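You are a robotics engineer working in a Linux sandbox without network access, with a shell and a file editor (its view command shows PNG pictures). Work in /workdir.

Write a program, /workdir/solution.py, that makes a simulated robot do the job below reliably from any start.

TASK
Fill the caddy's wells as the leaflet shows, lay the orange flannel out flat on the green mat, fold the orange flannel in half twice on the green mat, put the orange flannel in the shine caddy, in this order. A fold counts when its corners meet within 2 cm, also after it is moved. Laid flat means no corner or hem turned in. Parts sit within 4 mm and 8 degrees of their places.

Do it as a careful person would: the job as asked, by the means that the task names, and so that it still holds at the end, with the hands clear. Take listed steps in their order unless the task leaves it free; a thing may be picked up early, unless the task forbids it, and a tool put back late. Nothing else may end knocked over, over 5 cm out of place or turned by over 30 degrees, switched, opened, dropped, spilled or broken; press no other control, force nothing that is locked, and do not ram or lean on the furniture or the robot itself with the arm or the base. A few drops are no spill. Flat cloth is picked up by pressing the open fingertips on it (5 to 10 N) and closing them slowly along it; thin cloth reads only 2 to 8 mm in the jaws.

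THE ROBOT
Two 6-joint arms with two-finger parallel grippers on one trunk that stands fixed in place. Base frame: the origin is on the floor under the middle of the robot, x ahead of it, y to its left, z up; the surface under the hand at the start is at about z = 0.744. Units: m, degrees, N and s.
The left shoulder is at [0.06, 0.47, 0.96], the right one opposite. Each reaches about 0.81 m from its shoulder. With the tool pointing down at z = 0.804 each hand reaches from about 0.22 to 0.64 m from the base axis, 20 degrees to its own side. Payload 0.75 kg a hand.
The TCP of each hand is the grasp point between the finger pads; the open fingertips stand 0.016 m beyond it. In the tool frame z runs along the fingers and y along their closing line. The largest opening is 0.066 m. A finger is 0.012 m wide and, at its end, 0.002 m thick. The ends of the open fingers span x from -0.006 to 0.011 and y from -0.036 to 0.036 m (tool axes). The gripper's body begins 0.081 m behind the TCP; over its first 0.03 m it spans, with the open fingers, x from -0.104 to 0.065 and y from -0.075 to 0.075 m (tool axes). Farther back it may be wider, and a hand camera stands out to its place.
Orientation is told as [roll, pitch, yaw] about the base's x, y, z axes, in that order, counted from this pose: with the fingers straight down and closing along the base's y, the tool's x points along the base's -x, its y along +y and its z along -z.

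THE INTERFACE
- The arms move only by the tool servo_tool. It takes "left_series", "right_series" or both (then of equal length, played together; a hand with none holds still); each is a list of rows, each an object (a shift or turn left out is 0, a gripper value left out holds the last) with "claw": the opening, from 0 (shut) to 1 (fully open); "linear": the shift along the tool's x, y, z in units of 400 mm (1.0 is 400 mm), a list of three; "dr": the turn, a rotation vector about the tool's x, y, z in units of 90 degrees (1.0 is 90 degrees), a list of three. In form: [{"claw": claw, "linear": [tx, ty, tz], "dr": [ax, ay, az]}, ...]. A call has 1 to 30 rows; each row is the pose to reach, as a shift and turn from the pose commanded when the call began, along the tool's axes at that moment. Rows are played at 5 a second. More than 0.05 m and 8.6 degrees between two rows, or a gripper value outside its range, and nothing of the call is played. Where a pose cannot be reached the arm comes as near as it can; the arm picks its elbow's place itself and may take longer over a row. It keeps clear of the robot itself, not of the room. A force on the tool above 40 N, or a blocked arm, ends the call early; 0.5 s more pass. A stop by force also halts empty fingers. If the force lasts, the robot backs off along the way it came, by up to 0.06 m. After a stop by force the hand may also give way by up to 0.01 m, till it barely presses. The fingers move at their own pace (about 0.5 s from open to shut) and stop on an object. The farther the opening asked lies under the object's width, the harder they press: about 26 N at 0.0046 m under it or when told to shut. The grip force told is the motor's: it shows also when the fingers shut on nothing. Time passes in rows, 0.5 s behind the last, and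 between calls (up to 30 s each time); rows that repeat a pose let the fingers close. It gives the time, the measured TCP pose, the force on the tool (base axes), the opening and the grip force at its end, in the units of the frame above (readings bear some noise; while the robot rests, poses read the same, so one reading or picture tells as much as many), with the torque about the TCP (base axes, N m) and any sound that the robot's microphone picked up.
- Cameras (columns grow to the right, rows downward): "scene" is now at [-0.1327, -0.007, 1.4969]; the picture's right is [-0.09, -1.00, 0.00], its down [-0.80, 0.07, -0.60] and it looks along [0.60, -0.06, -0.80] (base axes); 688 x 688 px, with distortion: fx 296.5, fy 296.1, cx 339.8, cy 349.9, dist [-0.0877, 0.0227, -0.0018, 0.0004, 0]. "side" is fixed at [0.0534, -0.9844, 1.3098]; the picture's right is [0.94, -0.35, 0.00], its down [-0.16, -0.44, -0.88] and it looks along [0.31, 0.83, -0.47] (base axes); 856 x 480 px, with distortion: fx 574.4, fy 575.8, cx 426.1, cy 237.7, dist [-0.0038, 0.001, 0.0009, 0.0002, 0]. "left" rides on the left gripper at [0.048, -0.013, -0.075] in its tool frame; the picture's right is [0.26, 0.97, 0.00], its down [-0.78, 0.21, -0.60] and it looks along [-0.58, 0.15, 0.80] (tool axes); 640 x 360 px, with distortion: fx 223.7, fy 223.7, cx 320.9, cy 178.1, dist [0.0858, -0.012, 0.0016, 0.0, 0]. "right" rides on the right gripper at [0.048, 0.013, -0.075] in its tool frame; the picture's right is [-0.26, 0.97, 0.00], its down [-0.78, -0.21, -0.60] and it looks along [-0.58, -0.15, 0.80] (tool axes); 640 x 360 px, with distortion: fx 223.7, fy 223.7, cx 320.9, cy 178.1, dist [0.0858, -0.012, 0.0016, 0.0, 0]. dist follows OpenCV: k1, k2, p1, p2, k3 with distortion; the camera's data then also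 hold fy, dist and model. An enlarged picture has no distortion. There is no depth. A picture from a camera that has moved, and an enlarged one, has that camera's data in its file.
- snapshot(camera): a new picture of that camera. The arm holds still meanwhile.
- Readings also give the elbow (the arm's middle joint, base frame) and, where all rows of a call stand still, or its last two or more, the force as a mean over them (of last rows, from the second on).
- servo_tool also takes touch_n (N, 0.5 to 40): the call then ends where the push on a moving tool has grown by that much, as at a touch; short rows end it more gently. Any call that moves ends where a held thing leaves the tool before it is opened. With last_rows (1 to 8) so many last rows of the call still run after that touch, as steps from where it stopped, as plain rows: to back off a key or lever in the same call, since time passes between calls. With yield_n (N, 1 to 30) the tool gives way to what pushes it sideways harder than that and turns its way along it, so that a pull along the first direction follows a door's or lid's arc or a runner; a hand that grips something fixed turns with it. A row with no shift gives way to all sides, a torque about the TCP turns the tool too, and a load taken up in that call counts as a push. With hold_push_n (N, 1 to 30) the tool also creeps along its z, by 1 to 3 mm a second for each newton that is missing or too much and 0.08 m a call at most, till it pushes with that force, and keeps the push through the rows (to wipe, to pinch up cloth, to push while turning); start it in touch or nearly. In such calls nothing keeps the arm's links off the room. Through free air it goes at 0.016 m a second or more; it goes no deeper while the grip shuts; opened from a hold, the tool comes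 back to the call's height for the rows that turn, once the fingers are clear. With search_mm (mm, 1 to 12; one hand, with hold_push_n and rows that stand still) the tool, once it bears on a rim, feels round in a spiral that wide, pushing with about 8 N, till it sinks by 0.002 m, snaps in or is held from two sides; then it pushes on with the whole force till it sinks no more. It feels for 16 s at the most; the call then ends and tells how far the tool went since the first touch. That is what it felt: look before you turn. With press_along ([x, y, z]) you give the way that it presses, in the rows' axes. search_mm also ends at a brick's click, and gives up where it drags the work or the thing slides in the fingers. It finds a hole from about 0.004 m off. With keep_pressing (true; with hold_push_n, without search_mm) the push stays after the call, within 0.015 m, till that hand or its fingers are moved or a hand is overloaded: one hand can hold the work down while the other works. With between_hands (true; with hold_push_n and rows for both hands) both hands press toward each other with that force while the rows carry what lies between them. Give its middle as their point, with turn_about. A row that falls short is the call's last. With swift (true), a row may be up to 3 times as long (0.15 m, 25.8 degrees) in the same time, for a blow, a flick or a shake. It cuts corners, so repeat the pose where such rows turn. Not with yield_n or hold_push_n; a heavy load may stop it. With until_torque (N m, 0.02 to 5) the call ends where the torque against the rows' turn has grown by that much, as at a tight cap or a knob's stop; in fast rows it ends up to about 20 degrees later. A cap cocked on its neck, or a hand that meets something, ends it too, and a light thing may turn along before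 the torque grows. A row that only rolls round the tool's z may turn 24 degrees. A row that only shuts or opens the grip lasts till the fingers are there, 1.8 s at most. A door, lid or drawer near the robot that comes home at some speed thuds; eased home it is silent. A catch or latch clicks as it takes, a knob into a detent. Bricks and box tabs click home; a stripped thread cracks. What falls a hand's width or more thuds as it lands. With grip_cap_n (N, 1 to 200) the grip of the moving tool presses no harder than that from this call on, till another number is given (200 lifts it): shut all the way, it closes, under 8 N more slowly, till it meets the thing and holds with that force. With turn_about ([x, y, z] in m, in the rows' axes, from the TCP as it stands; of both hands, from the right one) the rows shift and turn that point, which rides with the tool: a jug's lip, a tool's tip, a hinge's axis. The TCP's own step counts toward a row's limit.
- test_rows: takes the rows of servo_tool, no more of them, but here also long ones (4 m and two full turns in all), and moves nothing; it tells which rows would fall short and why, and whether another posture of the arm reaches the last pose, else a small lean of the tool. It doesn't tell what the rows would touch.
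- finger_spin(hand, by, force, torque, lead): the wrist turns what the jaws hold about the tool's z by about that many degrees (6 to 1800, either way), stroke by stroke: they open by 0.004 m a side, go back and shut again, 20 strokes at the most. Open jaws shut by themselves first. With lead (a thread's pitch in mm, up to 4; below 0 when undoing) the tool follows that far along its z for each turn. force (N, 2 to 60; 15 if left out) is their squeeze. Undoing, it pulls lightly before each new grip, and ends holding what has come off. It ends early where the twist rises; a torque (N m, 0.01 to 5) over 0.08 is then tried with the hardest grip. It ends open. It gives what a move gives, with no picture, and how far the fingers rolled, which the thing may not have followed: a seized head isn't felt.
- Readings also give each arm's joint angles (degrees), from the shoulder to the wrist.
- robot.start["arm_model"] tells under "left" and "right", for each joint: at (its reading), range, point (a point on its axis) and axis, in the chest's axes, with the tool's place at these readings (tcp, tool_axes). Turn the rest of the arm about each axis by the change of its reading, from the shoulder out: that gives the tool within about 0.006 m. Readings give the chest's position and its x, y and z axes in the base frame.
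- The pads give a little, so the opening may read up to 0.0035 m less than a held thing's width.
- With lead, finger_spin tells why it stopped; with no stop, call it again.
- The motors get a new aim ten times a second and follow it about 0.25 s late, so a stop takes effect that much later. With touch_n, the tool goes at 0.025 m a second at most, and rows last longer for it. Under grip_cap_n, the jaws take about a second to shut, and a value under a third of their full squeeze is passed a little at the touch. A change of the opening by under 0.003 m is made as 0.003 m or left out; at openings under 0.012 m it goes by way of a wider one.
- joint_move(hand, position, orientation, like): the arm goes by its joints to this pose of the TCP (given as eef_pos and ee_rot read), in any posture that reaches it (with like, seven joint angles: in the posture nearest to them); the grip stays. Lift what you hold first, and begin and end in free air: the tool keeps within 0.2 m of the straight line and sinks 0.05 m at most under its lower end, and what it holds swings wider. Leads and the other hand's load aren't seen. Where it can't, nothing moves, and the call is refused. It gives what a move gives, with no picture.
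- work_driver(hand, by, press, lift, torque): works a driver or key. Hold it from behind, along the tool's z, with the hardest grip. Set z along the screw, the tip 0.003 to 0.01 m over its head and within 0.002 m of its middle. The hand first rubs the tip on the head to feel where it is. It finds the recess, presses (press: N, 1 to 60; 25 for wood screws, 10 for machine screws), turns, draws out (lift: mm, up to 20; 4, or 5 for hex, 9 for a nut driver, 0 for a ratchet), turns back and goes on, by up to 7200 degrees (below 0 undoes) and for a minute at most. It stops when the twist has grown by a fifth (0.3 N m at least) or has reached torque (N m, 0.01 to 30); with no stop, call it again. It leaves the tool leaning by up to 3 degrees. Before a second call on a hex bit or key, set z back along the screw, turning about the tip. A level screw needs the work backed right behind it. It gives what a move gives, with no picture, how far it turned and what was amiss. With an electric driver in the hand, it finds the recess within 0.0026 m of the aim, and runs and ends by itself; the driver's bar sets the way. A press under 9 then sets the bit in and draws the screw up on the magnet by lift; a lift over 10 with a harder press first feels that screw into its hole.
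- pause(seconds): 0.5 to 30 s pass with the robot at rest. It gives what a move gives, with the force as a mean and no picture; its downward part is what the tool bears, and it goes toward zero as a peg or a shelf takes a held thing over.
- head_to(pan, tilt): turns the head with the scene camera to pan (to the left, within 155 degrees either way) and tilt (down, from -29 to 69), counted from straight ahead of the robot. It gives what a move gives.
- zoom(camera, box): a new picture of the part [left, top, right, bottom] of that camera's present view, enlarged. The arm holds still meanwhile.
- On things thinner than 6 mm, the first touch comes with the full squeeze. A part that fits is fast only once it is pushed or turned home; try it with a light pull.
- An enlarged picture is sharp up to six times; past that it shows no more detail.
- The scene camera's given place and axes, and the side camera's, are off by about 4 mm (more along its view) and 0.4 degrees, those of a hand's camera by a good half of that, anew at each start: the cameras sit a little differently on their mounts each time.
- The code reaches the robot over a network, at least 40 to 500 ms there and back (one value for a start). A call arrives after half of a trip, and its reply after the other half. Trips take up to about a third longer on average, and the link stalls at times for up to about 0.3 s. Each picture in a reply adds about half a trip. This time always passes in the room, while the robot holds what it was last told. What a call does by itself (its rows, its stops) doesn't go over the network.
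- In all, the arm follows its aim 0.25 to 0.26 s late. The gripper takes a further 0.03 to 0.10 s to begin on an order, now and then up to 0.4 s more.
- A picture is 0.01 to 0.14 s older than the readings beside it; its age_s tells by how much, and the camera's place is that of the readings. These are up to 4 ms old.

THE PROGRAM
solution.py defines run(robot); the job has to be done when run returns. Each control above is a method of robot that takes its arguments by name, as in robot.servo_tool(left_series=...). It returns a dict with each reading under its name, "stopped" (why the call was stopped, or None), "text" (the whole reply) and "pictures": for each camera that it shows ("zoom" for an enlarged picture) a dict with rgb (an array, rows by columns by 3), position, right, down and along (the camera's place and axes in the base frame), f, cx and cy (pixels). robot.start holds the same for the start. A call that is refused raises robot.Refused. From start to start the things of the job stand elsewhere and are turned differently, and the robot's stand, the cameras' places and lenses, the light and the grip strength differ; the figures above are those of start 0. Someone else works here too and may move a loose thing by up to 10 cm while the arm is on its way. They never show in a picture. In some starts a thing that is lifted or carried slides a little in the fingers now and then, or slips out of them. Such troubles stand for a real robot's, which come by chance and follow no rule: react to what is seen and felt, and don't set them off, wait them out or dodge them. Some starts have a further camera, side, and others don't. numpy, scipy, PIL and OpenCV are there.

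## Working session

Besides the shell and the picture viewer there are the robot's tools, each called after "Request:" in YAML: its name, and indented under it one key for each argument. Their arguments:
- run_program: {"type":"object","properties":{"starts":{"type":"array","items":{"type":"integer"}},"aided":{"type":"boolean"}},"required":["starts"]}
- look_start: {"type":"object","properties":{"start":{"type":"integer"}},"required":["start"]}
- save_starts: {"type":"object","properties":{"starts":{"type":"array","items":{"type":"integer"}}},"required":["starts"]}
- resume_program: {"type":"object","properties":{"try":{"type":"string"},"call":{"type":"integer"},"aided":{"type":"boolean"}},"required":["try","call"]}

Start 0 reads:
clock: 0.0
left_eef_pos: [0.3229, 0.1452, 1.0401]
left_ee_rot: [1.0, 0.8, -0.2]
left_wrist_force: [0.9, -0.2, -0.8]
left_ft_torque: [0.04, 0.02, 0.01]
left_grip_width: 0.066
left_finger_force: 0.1
left_joint angles: [51.0, 12.3, 0.0, 77.8, 0.0, 91.1, 50.7]
left_elbow: [0.137, 0.375, 1.24]
right_eef_pos: [0.2772, -0.0804, 1.0462]
right_ee_rot: [-1.1, 0.6, 0.3]
right_wrist_force: [0.2, 0.6, -0.2]
right_ft_torque: [-0.01, 0.0, 0.0]
right_grip_width: 0.066
right_finger_force: 0.0
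right_joint angles: [60.9, 18.3, 0.0, 67.9, 0.1, 95.0, 60.5]
right_elbow: [0.1331, -0.3382, 1.226]
chest position: [0.0001, 0.0001, 0.96]
chest axes: [[1.0, 0.0, 0.0], [0.0, 1.0, 0.0], [0.0, 0.0, 1.0]]
head pan, tilt: [-5.3, 53.2]
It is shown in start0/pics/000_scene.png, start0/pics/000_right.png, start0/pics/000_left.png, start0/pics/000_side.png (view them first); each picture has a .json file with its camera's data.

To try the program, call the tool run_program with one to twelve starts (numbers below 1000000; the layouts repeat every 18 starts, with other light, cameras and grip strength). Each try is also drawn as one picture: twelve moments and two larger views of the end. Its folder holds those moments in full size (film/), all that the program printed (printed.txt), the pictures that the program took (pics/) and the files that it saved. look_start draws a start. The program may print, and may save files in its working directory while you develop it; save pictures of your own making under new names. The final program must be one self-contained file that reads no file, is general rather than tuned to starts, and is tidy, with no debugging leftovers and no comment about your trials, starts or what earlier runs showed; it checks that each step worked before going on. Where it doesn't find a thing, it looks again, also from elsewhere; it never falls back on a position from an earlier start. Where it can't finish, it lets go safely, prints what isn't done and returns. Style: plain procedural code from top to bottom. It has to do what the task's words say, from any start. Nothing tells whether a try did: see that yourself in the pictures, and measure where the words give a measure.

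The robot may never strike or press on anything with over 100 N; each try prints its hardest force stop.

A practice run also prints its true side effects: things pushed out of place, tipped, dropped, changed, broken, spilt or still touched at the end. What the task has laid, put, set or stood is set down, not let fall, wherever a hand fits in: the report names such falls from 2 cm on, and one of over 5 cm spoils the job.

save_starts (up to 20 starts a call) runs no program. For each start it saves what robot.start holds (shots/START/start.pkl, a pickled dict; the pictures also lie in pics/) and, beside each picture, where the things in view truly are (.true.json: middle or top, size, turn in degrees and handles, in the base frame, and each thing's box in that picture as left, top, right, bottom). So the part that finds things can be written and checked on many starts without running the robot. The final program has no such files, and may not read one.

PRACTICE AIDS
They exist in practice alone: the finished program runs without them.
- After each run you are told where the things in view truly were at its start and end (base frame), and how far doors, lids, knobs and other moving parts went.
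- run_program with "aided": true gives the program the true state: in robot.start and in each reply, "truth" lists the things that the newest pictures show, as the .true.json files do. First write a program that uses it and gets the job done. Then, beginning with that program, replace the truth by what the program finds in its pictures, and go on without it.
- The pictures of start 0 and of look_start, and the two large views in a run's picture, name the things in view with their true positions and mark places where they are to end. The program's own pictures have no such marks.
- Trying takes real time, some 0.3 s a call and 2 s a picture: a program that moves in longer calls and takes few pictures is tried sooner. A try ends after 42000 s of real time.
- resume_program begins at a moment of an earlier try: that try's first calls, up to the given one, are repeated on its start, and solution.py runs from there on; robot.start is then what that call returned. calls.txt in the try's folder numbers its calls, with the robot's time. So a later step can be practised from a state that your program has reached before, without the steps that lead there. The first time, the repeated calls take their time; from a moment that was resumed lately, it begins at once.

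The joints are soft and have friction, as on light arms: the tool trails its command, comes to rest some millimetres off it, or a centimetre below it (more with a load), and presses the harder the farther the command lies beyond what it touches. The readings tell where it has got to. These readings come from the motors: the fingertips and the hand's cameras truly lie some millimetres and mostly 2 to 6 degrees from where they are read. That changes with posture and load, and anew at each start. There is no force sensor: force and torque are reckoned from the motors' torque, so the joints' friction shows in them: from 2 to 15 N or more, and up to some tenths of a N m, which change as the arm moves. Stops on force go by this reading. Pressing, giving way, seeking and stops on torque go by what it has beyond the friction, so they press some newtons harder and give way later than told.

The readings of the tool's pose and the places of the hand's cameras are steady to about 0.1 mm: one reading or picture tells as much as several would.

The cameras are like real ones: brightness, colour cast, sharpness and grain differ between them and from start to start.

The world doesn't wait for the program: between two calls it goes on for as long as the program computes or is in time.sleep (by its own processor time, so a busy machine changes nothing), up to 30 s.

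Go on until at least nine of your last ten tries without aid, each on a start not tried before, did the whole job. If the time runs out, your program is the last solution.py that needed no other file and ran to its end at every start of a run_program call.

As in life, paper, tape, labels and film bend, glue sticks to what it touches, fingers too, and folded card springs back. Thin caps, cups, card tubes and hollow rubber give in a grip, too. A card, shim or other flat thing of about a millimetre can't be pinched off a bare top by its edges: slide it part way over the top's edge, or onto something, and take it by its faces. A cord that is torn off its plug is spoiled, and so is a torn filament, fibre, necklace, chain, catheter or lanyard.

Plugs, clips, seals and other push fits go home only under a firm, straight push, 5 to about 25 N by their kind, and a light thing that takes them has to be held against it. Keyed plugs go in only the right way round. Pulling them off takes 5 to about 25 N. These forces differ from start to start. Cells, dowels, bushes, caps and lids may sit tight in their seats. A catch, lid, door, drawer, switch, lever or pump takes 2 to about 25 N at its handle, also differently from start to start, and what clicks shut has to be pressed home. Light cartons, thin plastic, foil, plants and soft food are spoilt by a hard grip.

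```bash
cd /workdir; ls -laR . | head -60; for f in start0/pics/*.json; do echo $f; cat $f; echo; done; nproc; free -g; python3 --version; pip list 2>/dev/null
```

```text
.:
total 16
drwxr-xr-x  4 agent agent 4096 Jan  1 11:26 .
drwxr-xr-x 22 root  root  4096 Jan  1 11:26 ..
drwxr-xr-x  2 agent agent 4096 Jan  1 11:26 pics
drwxr-xr-x  3 agent agent 4096 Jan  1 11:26 start0

./pics:
total 8
drwxr-xr-x 2 agent agent 4096 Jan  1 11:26 .
drwxr-xr-x 4 agent agent 4096 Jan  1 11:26 ..

./start0:
total 12
drwxr-xr-x 3 agent agent 4096 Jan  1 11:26 .
drwxr-xr-x 4 agent agent 4096 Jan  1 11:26 ..
drwxr-xr-x 2 agent agent 4096 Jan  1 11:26 pics

./start0/pics:
total 1828
drwxr-xr-x 2 agent agent   4096 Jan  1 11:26 .
drwxr-xr-x 3 agent agent   4096 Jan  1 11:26 ..
-rw-r--r-- 1 agent agent    268 Jan  1  1970 000_left.json
-rw-r--r-- 1 agent agent 341037 Jan  1  1970 000_left.png
-rw-r--r-- 1 agent agent    274 Jan  1  1970 000_right.json
-rw-r--r-- 1 agent agent 292616 Jan  1  1970 000_right.png
-rw-r--r-- 1 agent agent    279 Jan  1  1970 000_scene.json
-rw-r--r-- 1 agent agent 661013 Jan  1  1970 000_scene.png
-rw-r--r-- 1 agent agent    274 Jan  1  1970 000_side.json
-rw-r--r-- 1 agent agent 541526 Jan  1  1970 000_side.png
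start0/pics/000_left.json
{"position": [0.2766, 0.132, 1.1164], "right": [-0.254, 0.967, 0.0192], "down": [0.7835, 0.1942, 0.5903], "along": [0.5671, 0.165, -0.8069], "f": 223.7, "cx": 320.9, "cy": 178.1, "fy": 223.7, "dist": [0.0858, -0.012, 0.0016, 0.0, 0], "model": "radial", "age_s": 0.035}
start0/pics/000_right.json
{"position": [0.2305, -0.0667, 1.1212], "right": [0.2487, 0.9683, -0.0206], "down": [0.783, -0.1884, 0.5928], "along": [0.5702, -0.1635, -0.8051], "f": 223.7, "cx": 320.9, "cy": 178.1, "fy": 223.7, "dist": [0.0858, -0.012, 0.0016, 0.0, 0], "model": "radial", "age_s": 0.032}
start0/pics/000_scene.json
{"position": [-0.1327, -0.007, 1.4969], "right": [-0.0928, -0.9957, 0.0], "down": [-0.7977, 0.0744, -0.5985], "along": [0.5959, -0.0556, -0.8011], "f": 296.5, "cx": 339.8, "cy": 349.9, "fy": 296.1, "dist": [-0.0877, 0.0227, -0.0018, 0.0004, 0], "model": "radial", "age_s": 0.047}
start0/pics/000_side.json
{"position": [0.0534, -0.9844, 1.3098], "right": [0.9374, -0.3483, 0.0], "down": [-0.1647, -0.4432, -0.8811], "along": [0.3069, 0.826, -0.4728], "f": 574.4, "cx": 426.1, "cy": 237.7, "fy": 575.8, "dist": [-0.0038, 0.001, 0.0009, 0.0002, 0], "model": "radial", "age_s": 0.07}
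2
               total        used        free      shared  buff/cache   available
Mem:               3           0           3           0           0           3
Swap:              0           0           0
Python 3.13.15
```

View /workdir/start0/pics/000_scene.png

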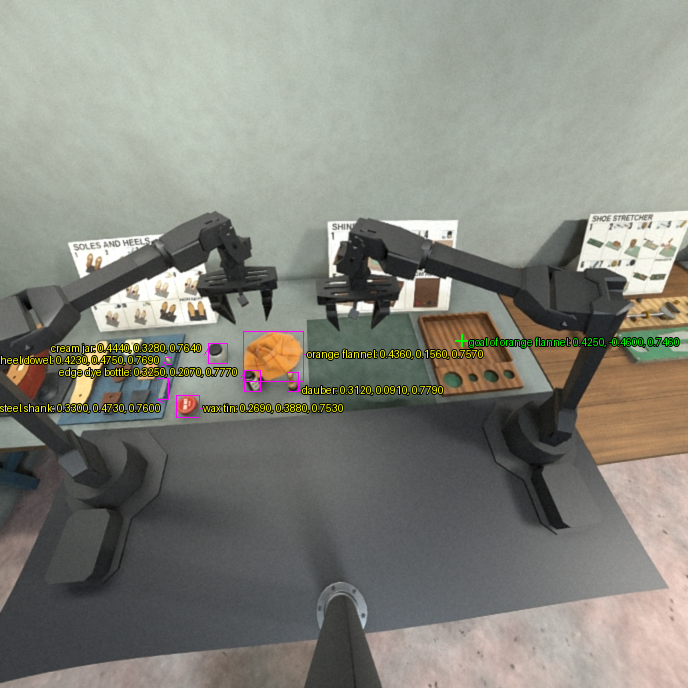

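View /workdir/start0/pics/000_right.png

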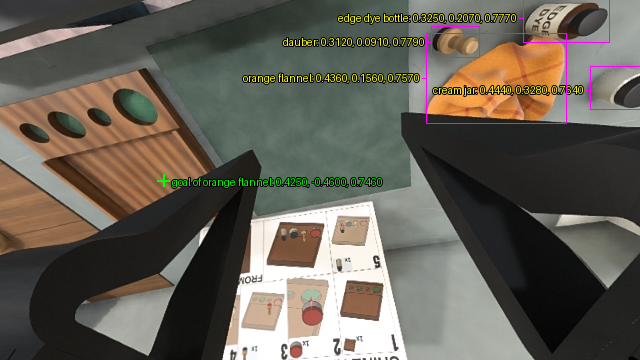

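View /workdir/start0/pics/000_left.png

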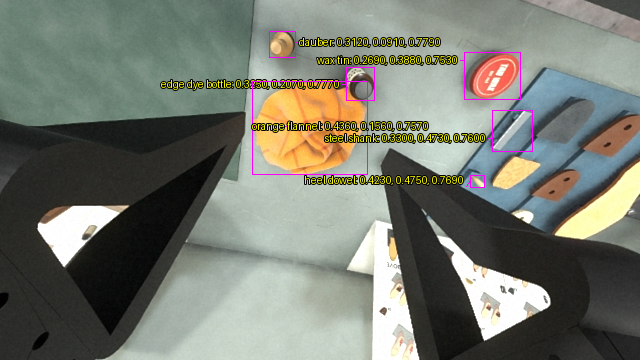

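View /workdir/start0/pics/000_side.png

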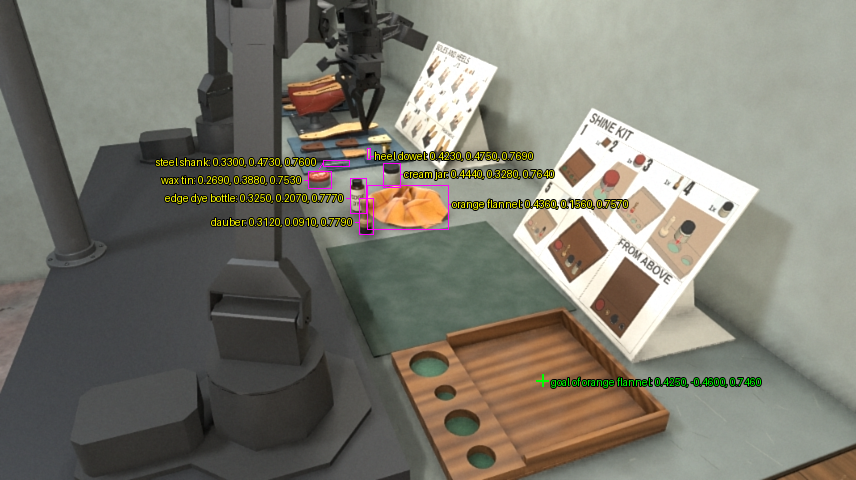

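Request:
save_starts:
  starts: [0,1,2,3,4,5,6,7,8,9,10,11,12,13,14,15,16,17]

```text
shots/0: start.pkl, pics/000_scene.true.json, pics/000_right.true.json, pics/000_left.true.json, pics/000_side.true.json
shots/1: start.pkl, pics/000_scene.true.json, pics/000_right.true.json, pics/000_left.true.json, pics/000_side.true.json
shots/2: start.pkl, pics/000_scene.true.json, pics/000_right.true.json, pics/000_left.true.json, pics/000_side.true.json
shots/3: start.pkl, pics/000_scene.true.json, pics/000_right.true.json, pics/000_left.true.json, pics/000_side.true.json
shots/4: start.pkl, pics/000_scene.true.json, pics/000_right.true.json, pics/000_left.true.json, pics/000_side.true.json
shots/5: start.pkl, pics/000_scene.true.json, pics/000_right.true.json, pics/000_left.true.json, pics/000_side.true.json
shots/6: start.pkl, pics/000_scene.true.json, pics/000_right.true.json, pics/000_left.true.json, pics/000_side.true.json
shots/7: start.pkl, pics/000_scene.true.json, pics/000_right.true.json, pics/000_left.true.json, pics/000_side.true.json
shots/8: start.pkl, pics/000_scene.true.json, pics/000_right.true.json, pics/000_left.true.json, pics/000_side.true.json
shots/9: start.pkl, pics/000_scene.true.json, pics/000_right.true.json, pics/000_left.true.json, pics/000_side.true.json
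shots/10: start.pkl, pics/000_scene.true.json, pics/000_right.true.json, pics/000_left.true.json, pics/000_side.true.json
shots/11: start.pkl, pics/000_scene.true.json, pics/000_right.true.json, pics/000_left.true.json, pics/000_side.true.json
shots/12: start.pkl, pics/000_scene.true.json, pics/000_right.true.json, pics/000_left.true.json, pics/000_side.true.json
shots/13: start.pkl, pics/000_scene.true.json, pics/000_right.true.json, pics/000_left.true.json, pics/000_side.true.json
shots/14: start.pkl, pics/000_scene.true.json, pics/000_right.true.json, pics/000_left.true.json, pics/000_side.true.json
shots/15: start.pkl, pics/000_scene.true.json, pics/000_right.true.json, pics/000_left.true.json, pics/000_side.true.json
shots/16: start.pkl, pics/000_scene.true.json, pics/000_right.true.json, pics/000_left.true.json, pics/000_side.true.json
shots/17: start.pkl, pics/000_scene.true.json, pics/000_right.true.json, pics/000_left.true.json, pics/000_side.true.json
```

```bash
cd /workdir; ls -R shots | head -40; python3 -c "
import numpy, scipy, cv2, PIL
print(numpy.__version__, scipy.__version__, cv2.__version__, PIL.__version__)
try:
    import matplotlib; print(matplotlib.__version__)
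except Exception as e: print(e)
"
```

```text
shots:
0
1
10
11
12
13
14
15
16
17
2
3
4
5
6
7
8
9

shots/0:
pics
start.pkl

shots/0/pics:
000_left.json
000_left.png
000_left.true.json
000_right.json
000_right.png
000_right.true.json
000_scene.json
000_scene.png
000_scene.true.json
000_side.json
000_side.png
000_side.true.json

shots/1:
pics
2.3.5 1.16.1 4.12.0 12.3.0
No module named 'matplotlib'
```

```bash
cd /workdir; cat shots/0/pics/000_scene.true.json; echo; python3 -c "
import pickle
d=pickle.load(open('shots/0/start.pkl','rb'))
for k,v in d.items():
    if k=='pictures':
        for c,p in v.items(): print(c,{a:(b.shape if hasattr(b,'shape') and a=='rgb' else b) for a,b in p.items()})
    else: print(k,':',v)
"
python3 -c "
from PIL import Image
ims=[Image.open(f'shots/{i}/pics/000_scene.png') for i in range(18)]
print([i.size for i in ims])
for k in range(2):
    W=Image.new('RGB',(688*3,340*3))
    for j in range(9):
        W.paste(ims[k*9+j].crop((0,160,688,500)),((j%3)*688,(j//3)*340))
    W.save(f'pics/m{k}.png')
"
```

```text
{"time_s": 0.0, "things": [{"name": "wax tin", "centre": [0.269, 0.388, 0.753], "size": [0.056, 0.056, 0.027], "yaw": 8.0, "tilt": 0, "foot_top_z": [0.74, 0.767], "box": [176, 395, 199, 417]}, {"name": "dauber", "centre": [0.312, 0.091, 0.779], "size": [0.028, 0.028, 0.078], "yaw": -24.0, "tilt": 0, "foot_top_z": [0.74, 0.818], "box": [287, 372, 298, 391]}, {"name": "cream jar", "centre": [0.444, 0.328, 0.764], "size": [0.044, 0.044, 0.048], "yaw": 154.0, "tilt": 0, "foot_top_z": [0.74, 0.788], "box": [208, 343, 227, 363]}, {"name": "edge dye bottle", "centre": [0.325, 0.207, 0.777], "size": [0.033, 0.033, 0.075], "yaw": -17.0, "tilt": 0, "foot_top_z": [0.74, 0.815], "box": [244, 370, 260, 391]}, {"name": "orange flannel", "centre":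 [0.436, 0.156, 0.757], "corners": [[0.343, 0.207, 0.759], [0.437, 0.058, 0.741], [0.505, 0.1, 0.753], [0.442, 0.235, 0.774]], "top_z": 0.786, "own_corners": [[0.471, 0.136, 0.741], [0.437, 0.058, 0.741], [0.481, 0.072, 0.742], [0.361, 0.2, 0.741]], "lies_open": 0.32, "box": [243, 331, 303, 381]}, {"name": "green mat", "top": [0.395, -0.135, 0.744], "size": [0.36, 0.36], "yaw": -90.0}, {"name": "caddy", "top": [0.425, -0.46, 0.746], "size": [0.23, 0.195], "yaw": -90.0}, {"name": "steel shank", "centre": [0.33, 0.473, 0.76], "size": [0.067, 0.015, 0.004], "yaw": 0.0, "tilt": 0, "foot_top_z": [0.758, 0.761], "box": [157, 378, 168, 399]}, {"name": "heel dowel", "centre": [0.423, 0.475, 0.769], "size": [0.008, 0.008, 0.04], "yaw": 0.0, "tilt": 0, "foot_top_z": [0.749, 0.789], "box": [165, 357, 171, 364]}]}
stopped : None
text : clock: 0.0
left_eef_pos: [0.3229, 0.1452, 1.0401]
left_ee_rot: [1.0, 0.8, -0.2]
left_wrist_force: [0.9, -0.2, -0.8]
left_ft_torque: [0.04, 0.02, 0.01]
left_grip_width: 0.066
left_finger_force: 0.1
left_joint angles: [51.0, 12.3, 0.0, 77.8, 0.0, 91.1, 50.7]
left_elbow: [0.137, 0.375, 1.24]
right_eef_pos: [0.2772, -0.0804, 1.0462]
right_ee_rot: [-1.1, 0.6, 0.3]
right_wrist_force: [0.2, 0.6, -0.2]
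right_ft_torque: [-0.01, 0.0, 0.0]
right_grip_width: 0.066
right_finger_force: 0.0
right_joint angles: [60.9, 18.3, 0.0, 67.9, 0.1, 95.0, 60.5]
right_elbow: [0.1331, -0.3382, 1.226]
chest position: [0.0001, 0.0001, 0.96]
chest axes: [[1.0, 0.0, 0.0], [0.0, 1.0, 0.0], [0.0, 0.0, 1.0]]
head pan, tilt: [-5.3, 53.2]
clock : 0.0
left_eef_pos : [0.3229, 0.1452, 1.0401]
left_ee_rot : [1.0, 0.8, -0.2]
left_wrist_force : [0.9, -0.2, -0.8]
left_ft_torque : [0.04, 0.02, 0.01]
left_grip_width : 0.066
left_finger_force : 0.1
left_joint angles : [51.0, 12.3, 0.0, 77.8, 0.0, 91.1, 50.7]
left_elbow : [0.137, 0.375, 1.24]
right_eef_pos : [0.2772, -0.0804, 1.0462]
right_ee_rot : [-1.1, 0.6, 0.3]
right_wrist_force : [0.2, 0.6, -0.2]
right_ft_torque : [-0.01, 0.0, 0.0]
right_grip_width : 0.066
right_finger_force : 0.0
right_joint angles : [60.9, 18.3, 0.0, 67.9, 0.1, 95.0, 60.5]
right_elbow : [0.1331, -0.3382, 1.226]
chest position : [0.0001, 0.0001, 0.96]
chest axes : [[1.0, 0.0, 0.0], [0.0, 1.0, 0.0], [0.0, 0.0, 1.0]]
head pan, tilt : [-5.3, 53.2]
scene {'position': array([-0.1327, -0.007 ,  1.4969]), 'right': array([-0.0928, -0.9957,  0.    ]), 'down': array([-0.7977,  0.0744, -0.5985]), 'along': array([ 0.5959, -0.0556, -0.8011]), 'f': 296.5, 'cx': 339.8, 'cy': 349.9, 'fy': 296.1, 'dist': array([-0.0877,  0.0227, -0.0018,  0.0004,  0.    ]), 'model': 'radial', 'age_s': 0.047, 'rgb': (688, 688, 3)}
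right {'position': array([ 0.2305, -0.0667,  1.1212]), 'right': array([ 0.2487,  0.9683, -0.0206]), 'down': array([ 0.783 , -0.1884,  0.5928]), 'along': array([ 0.5702, -0.1635, -0.8051]), 'f': 223.7, 'cx': 320.9, 'cy': 178.1, 'fy': 223.7, 'dist': array([ 0.0858, -0.012 ,  0.0016,  0.    ,  0.    ]), 'model': 'radial', 'age_s': 0.032, 'rgb': (360, 640, 3)}
left {'position': array([0.2766, 0.132 , 1.1164]), 'right': array([-0.254 ,  0.967 ,  0.0192]), 'down': array([0.7835, 0.1942, 0.5903]), 'along': array([ 0.5671,  0.165 , -0.8069]), 'f': 223.7, 'cx': 320.9, 'cy': 178.1, 'fy': 223.7, 'dist': array([ 0.0858, -0.012 ,  0.0016,  0.    ,  0.    ]), 'model': 'radial', 'age_s': 0.035, 'rgb': (360, 640, 3)}
side {'position': array([ 0.0534, -0.9844,  1.3098]), 'right': array([ 0.9374, -0.3483,  0.    ]), 'down': array([-0.1647, -0.4432, -0.8811]), 'along': array([ 0.3069,  0.826 , -0.4728]), 'f': 574.4, 'cx': 426.1, 'cy': 237.7, 'fy': 575.8, 'dist': array([-0.0038,  0.001 ,  0.0009,  0.0002,  0.    ]), 'model': 'radial', 'age_s': 0.07, 'rgb': (480, 856, 3)}
arm_model : {'left': {'at': [50.99, 12.32, 0.0, 77.8, 0.03, 91.14, 50.75], 'range': [[-175.0, 175.0], [-104.0, 70.0], [0.0, 0.0], [2.0, 178.0], [-175.0, 175.0], [-105.0, 126.0], [-175.0, 175.0]], 'point': [[0.06, 0.47, -0.048], [0.06, 0.47, 0.0], [0.06, 0.47, 0.0], [0.1369, 0.3751, 0.2804], [0.2628, 0.2197, 0.28], [0.3258, 0.142, 0.2798], [0.3243, 0.1437, 0.1751]], 'axis': [[0.0, 0.0, -1.0], [0.777, 0.6295, 0.0], [0.0, 0.0, 0.0], [0.777, 0.6295, 0.0], [-0.6295, 0.777, 0.002], [0.777, 0.6295, -0.0005], [0.0142, -0.0168, 0.9998]], 'slides': [False, False, False, False, False, False, False], 'tcp': [0.323, 0.1453, 0.0801], 'tool_axes': [[-0.9999, 0.0033, 0.0135], [0.0035, 0.9999, 0.0167], [-0.0134, 0.0168, -0.9998]]}, 'right':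 {'at': [60.86, 18.33, 0.0, 67.88, 0.07, 95.04, 60.47], 'range': [[-175.0, 175.0], [-104.0, 70.0], [0.0, 0.0], [2.0, 178.0], [-175.0, 175.0], [-105.0, 126.0], [-175.0, 175.0]], 'point': [[0.06, -0.47, -0.0481], [0.06, -0.47, 0.0], [0.06, -0.47, 0.0], [0.1335, -0.3382, 0.266], [0.2306, -0.1639, 0.2793], [0.2792, -0.0767, 0.2859], [0.278, -0.0787, 0.1812]], 'axis': [[0.0, 0.0, 1.0], [-0.8735, 0.4869, 0.0], [0.0, 0.0, 0.0], [-0.8735, 0.4869, 0.0], [0.4858, 0.8715, 0.0661], [-0.8735, 0.4868, 0.0012], [-0.0117, -0.0185, -0.9998]], 'slides': [False, False, False, False, False, False, False], 'tcp': [0.277, -0.0804, 0.0862], 'tool_axes': [[-0.9999, -0.006, 0.011], [-0.0062, 0.9998, -0.0184], [-0.0109, -0.0185, -0.9998]]}}
[(688, 688), (688, 688), (688, 688), (688, 688), (688, 688), (688, 688), (688, 688), (688, 688), (688, 688), (688, 688), (688, 688), (688, 688), (688, 688), (688, 688), (688, 688), (688, 688), (688, 688), (688, 688)]
```

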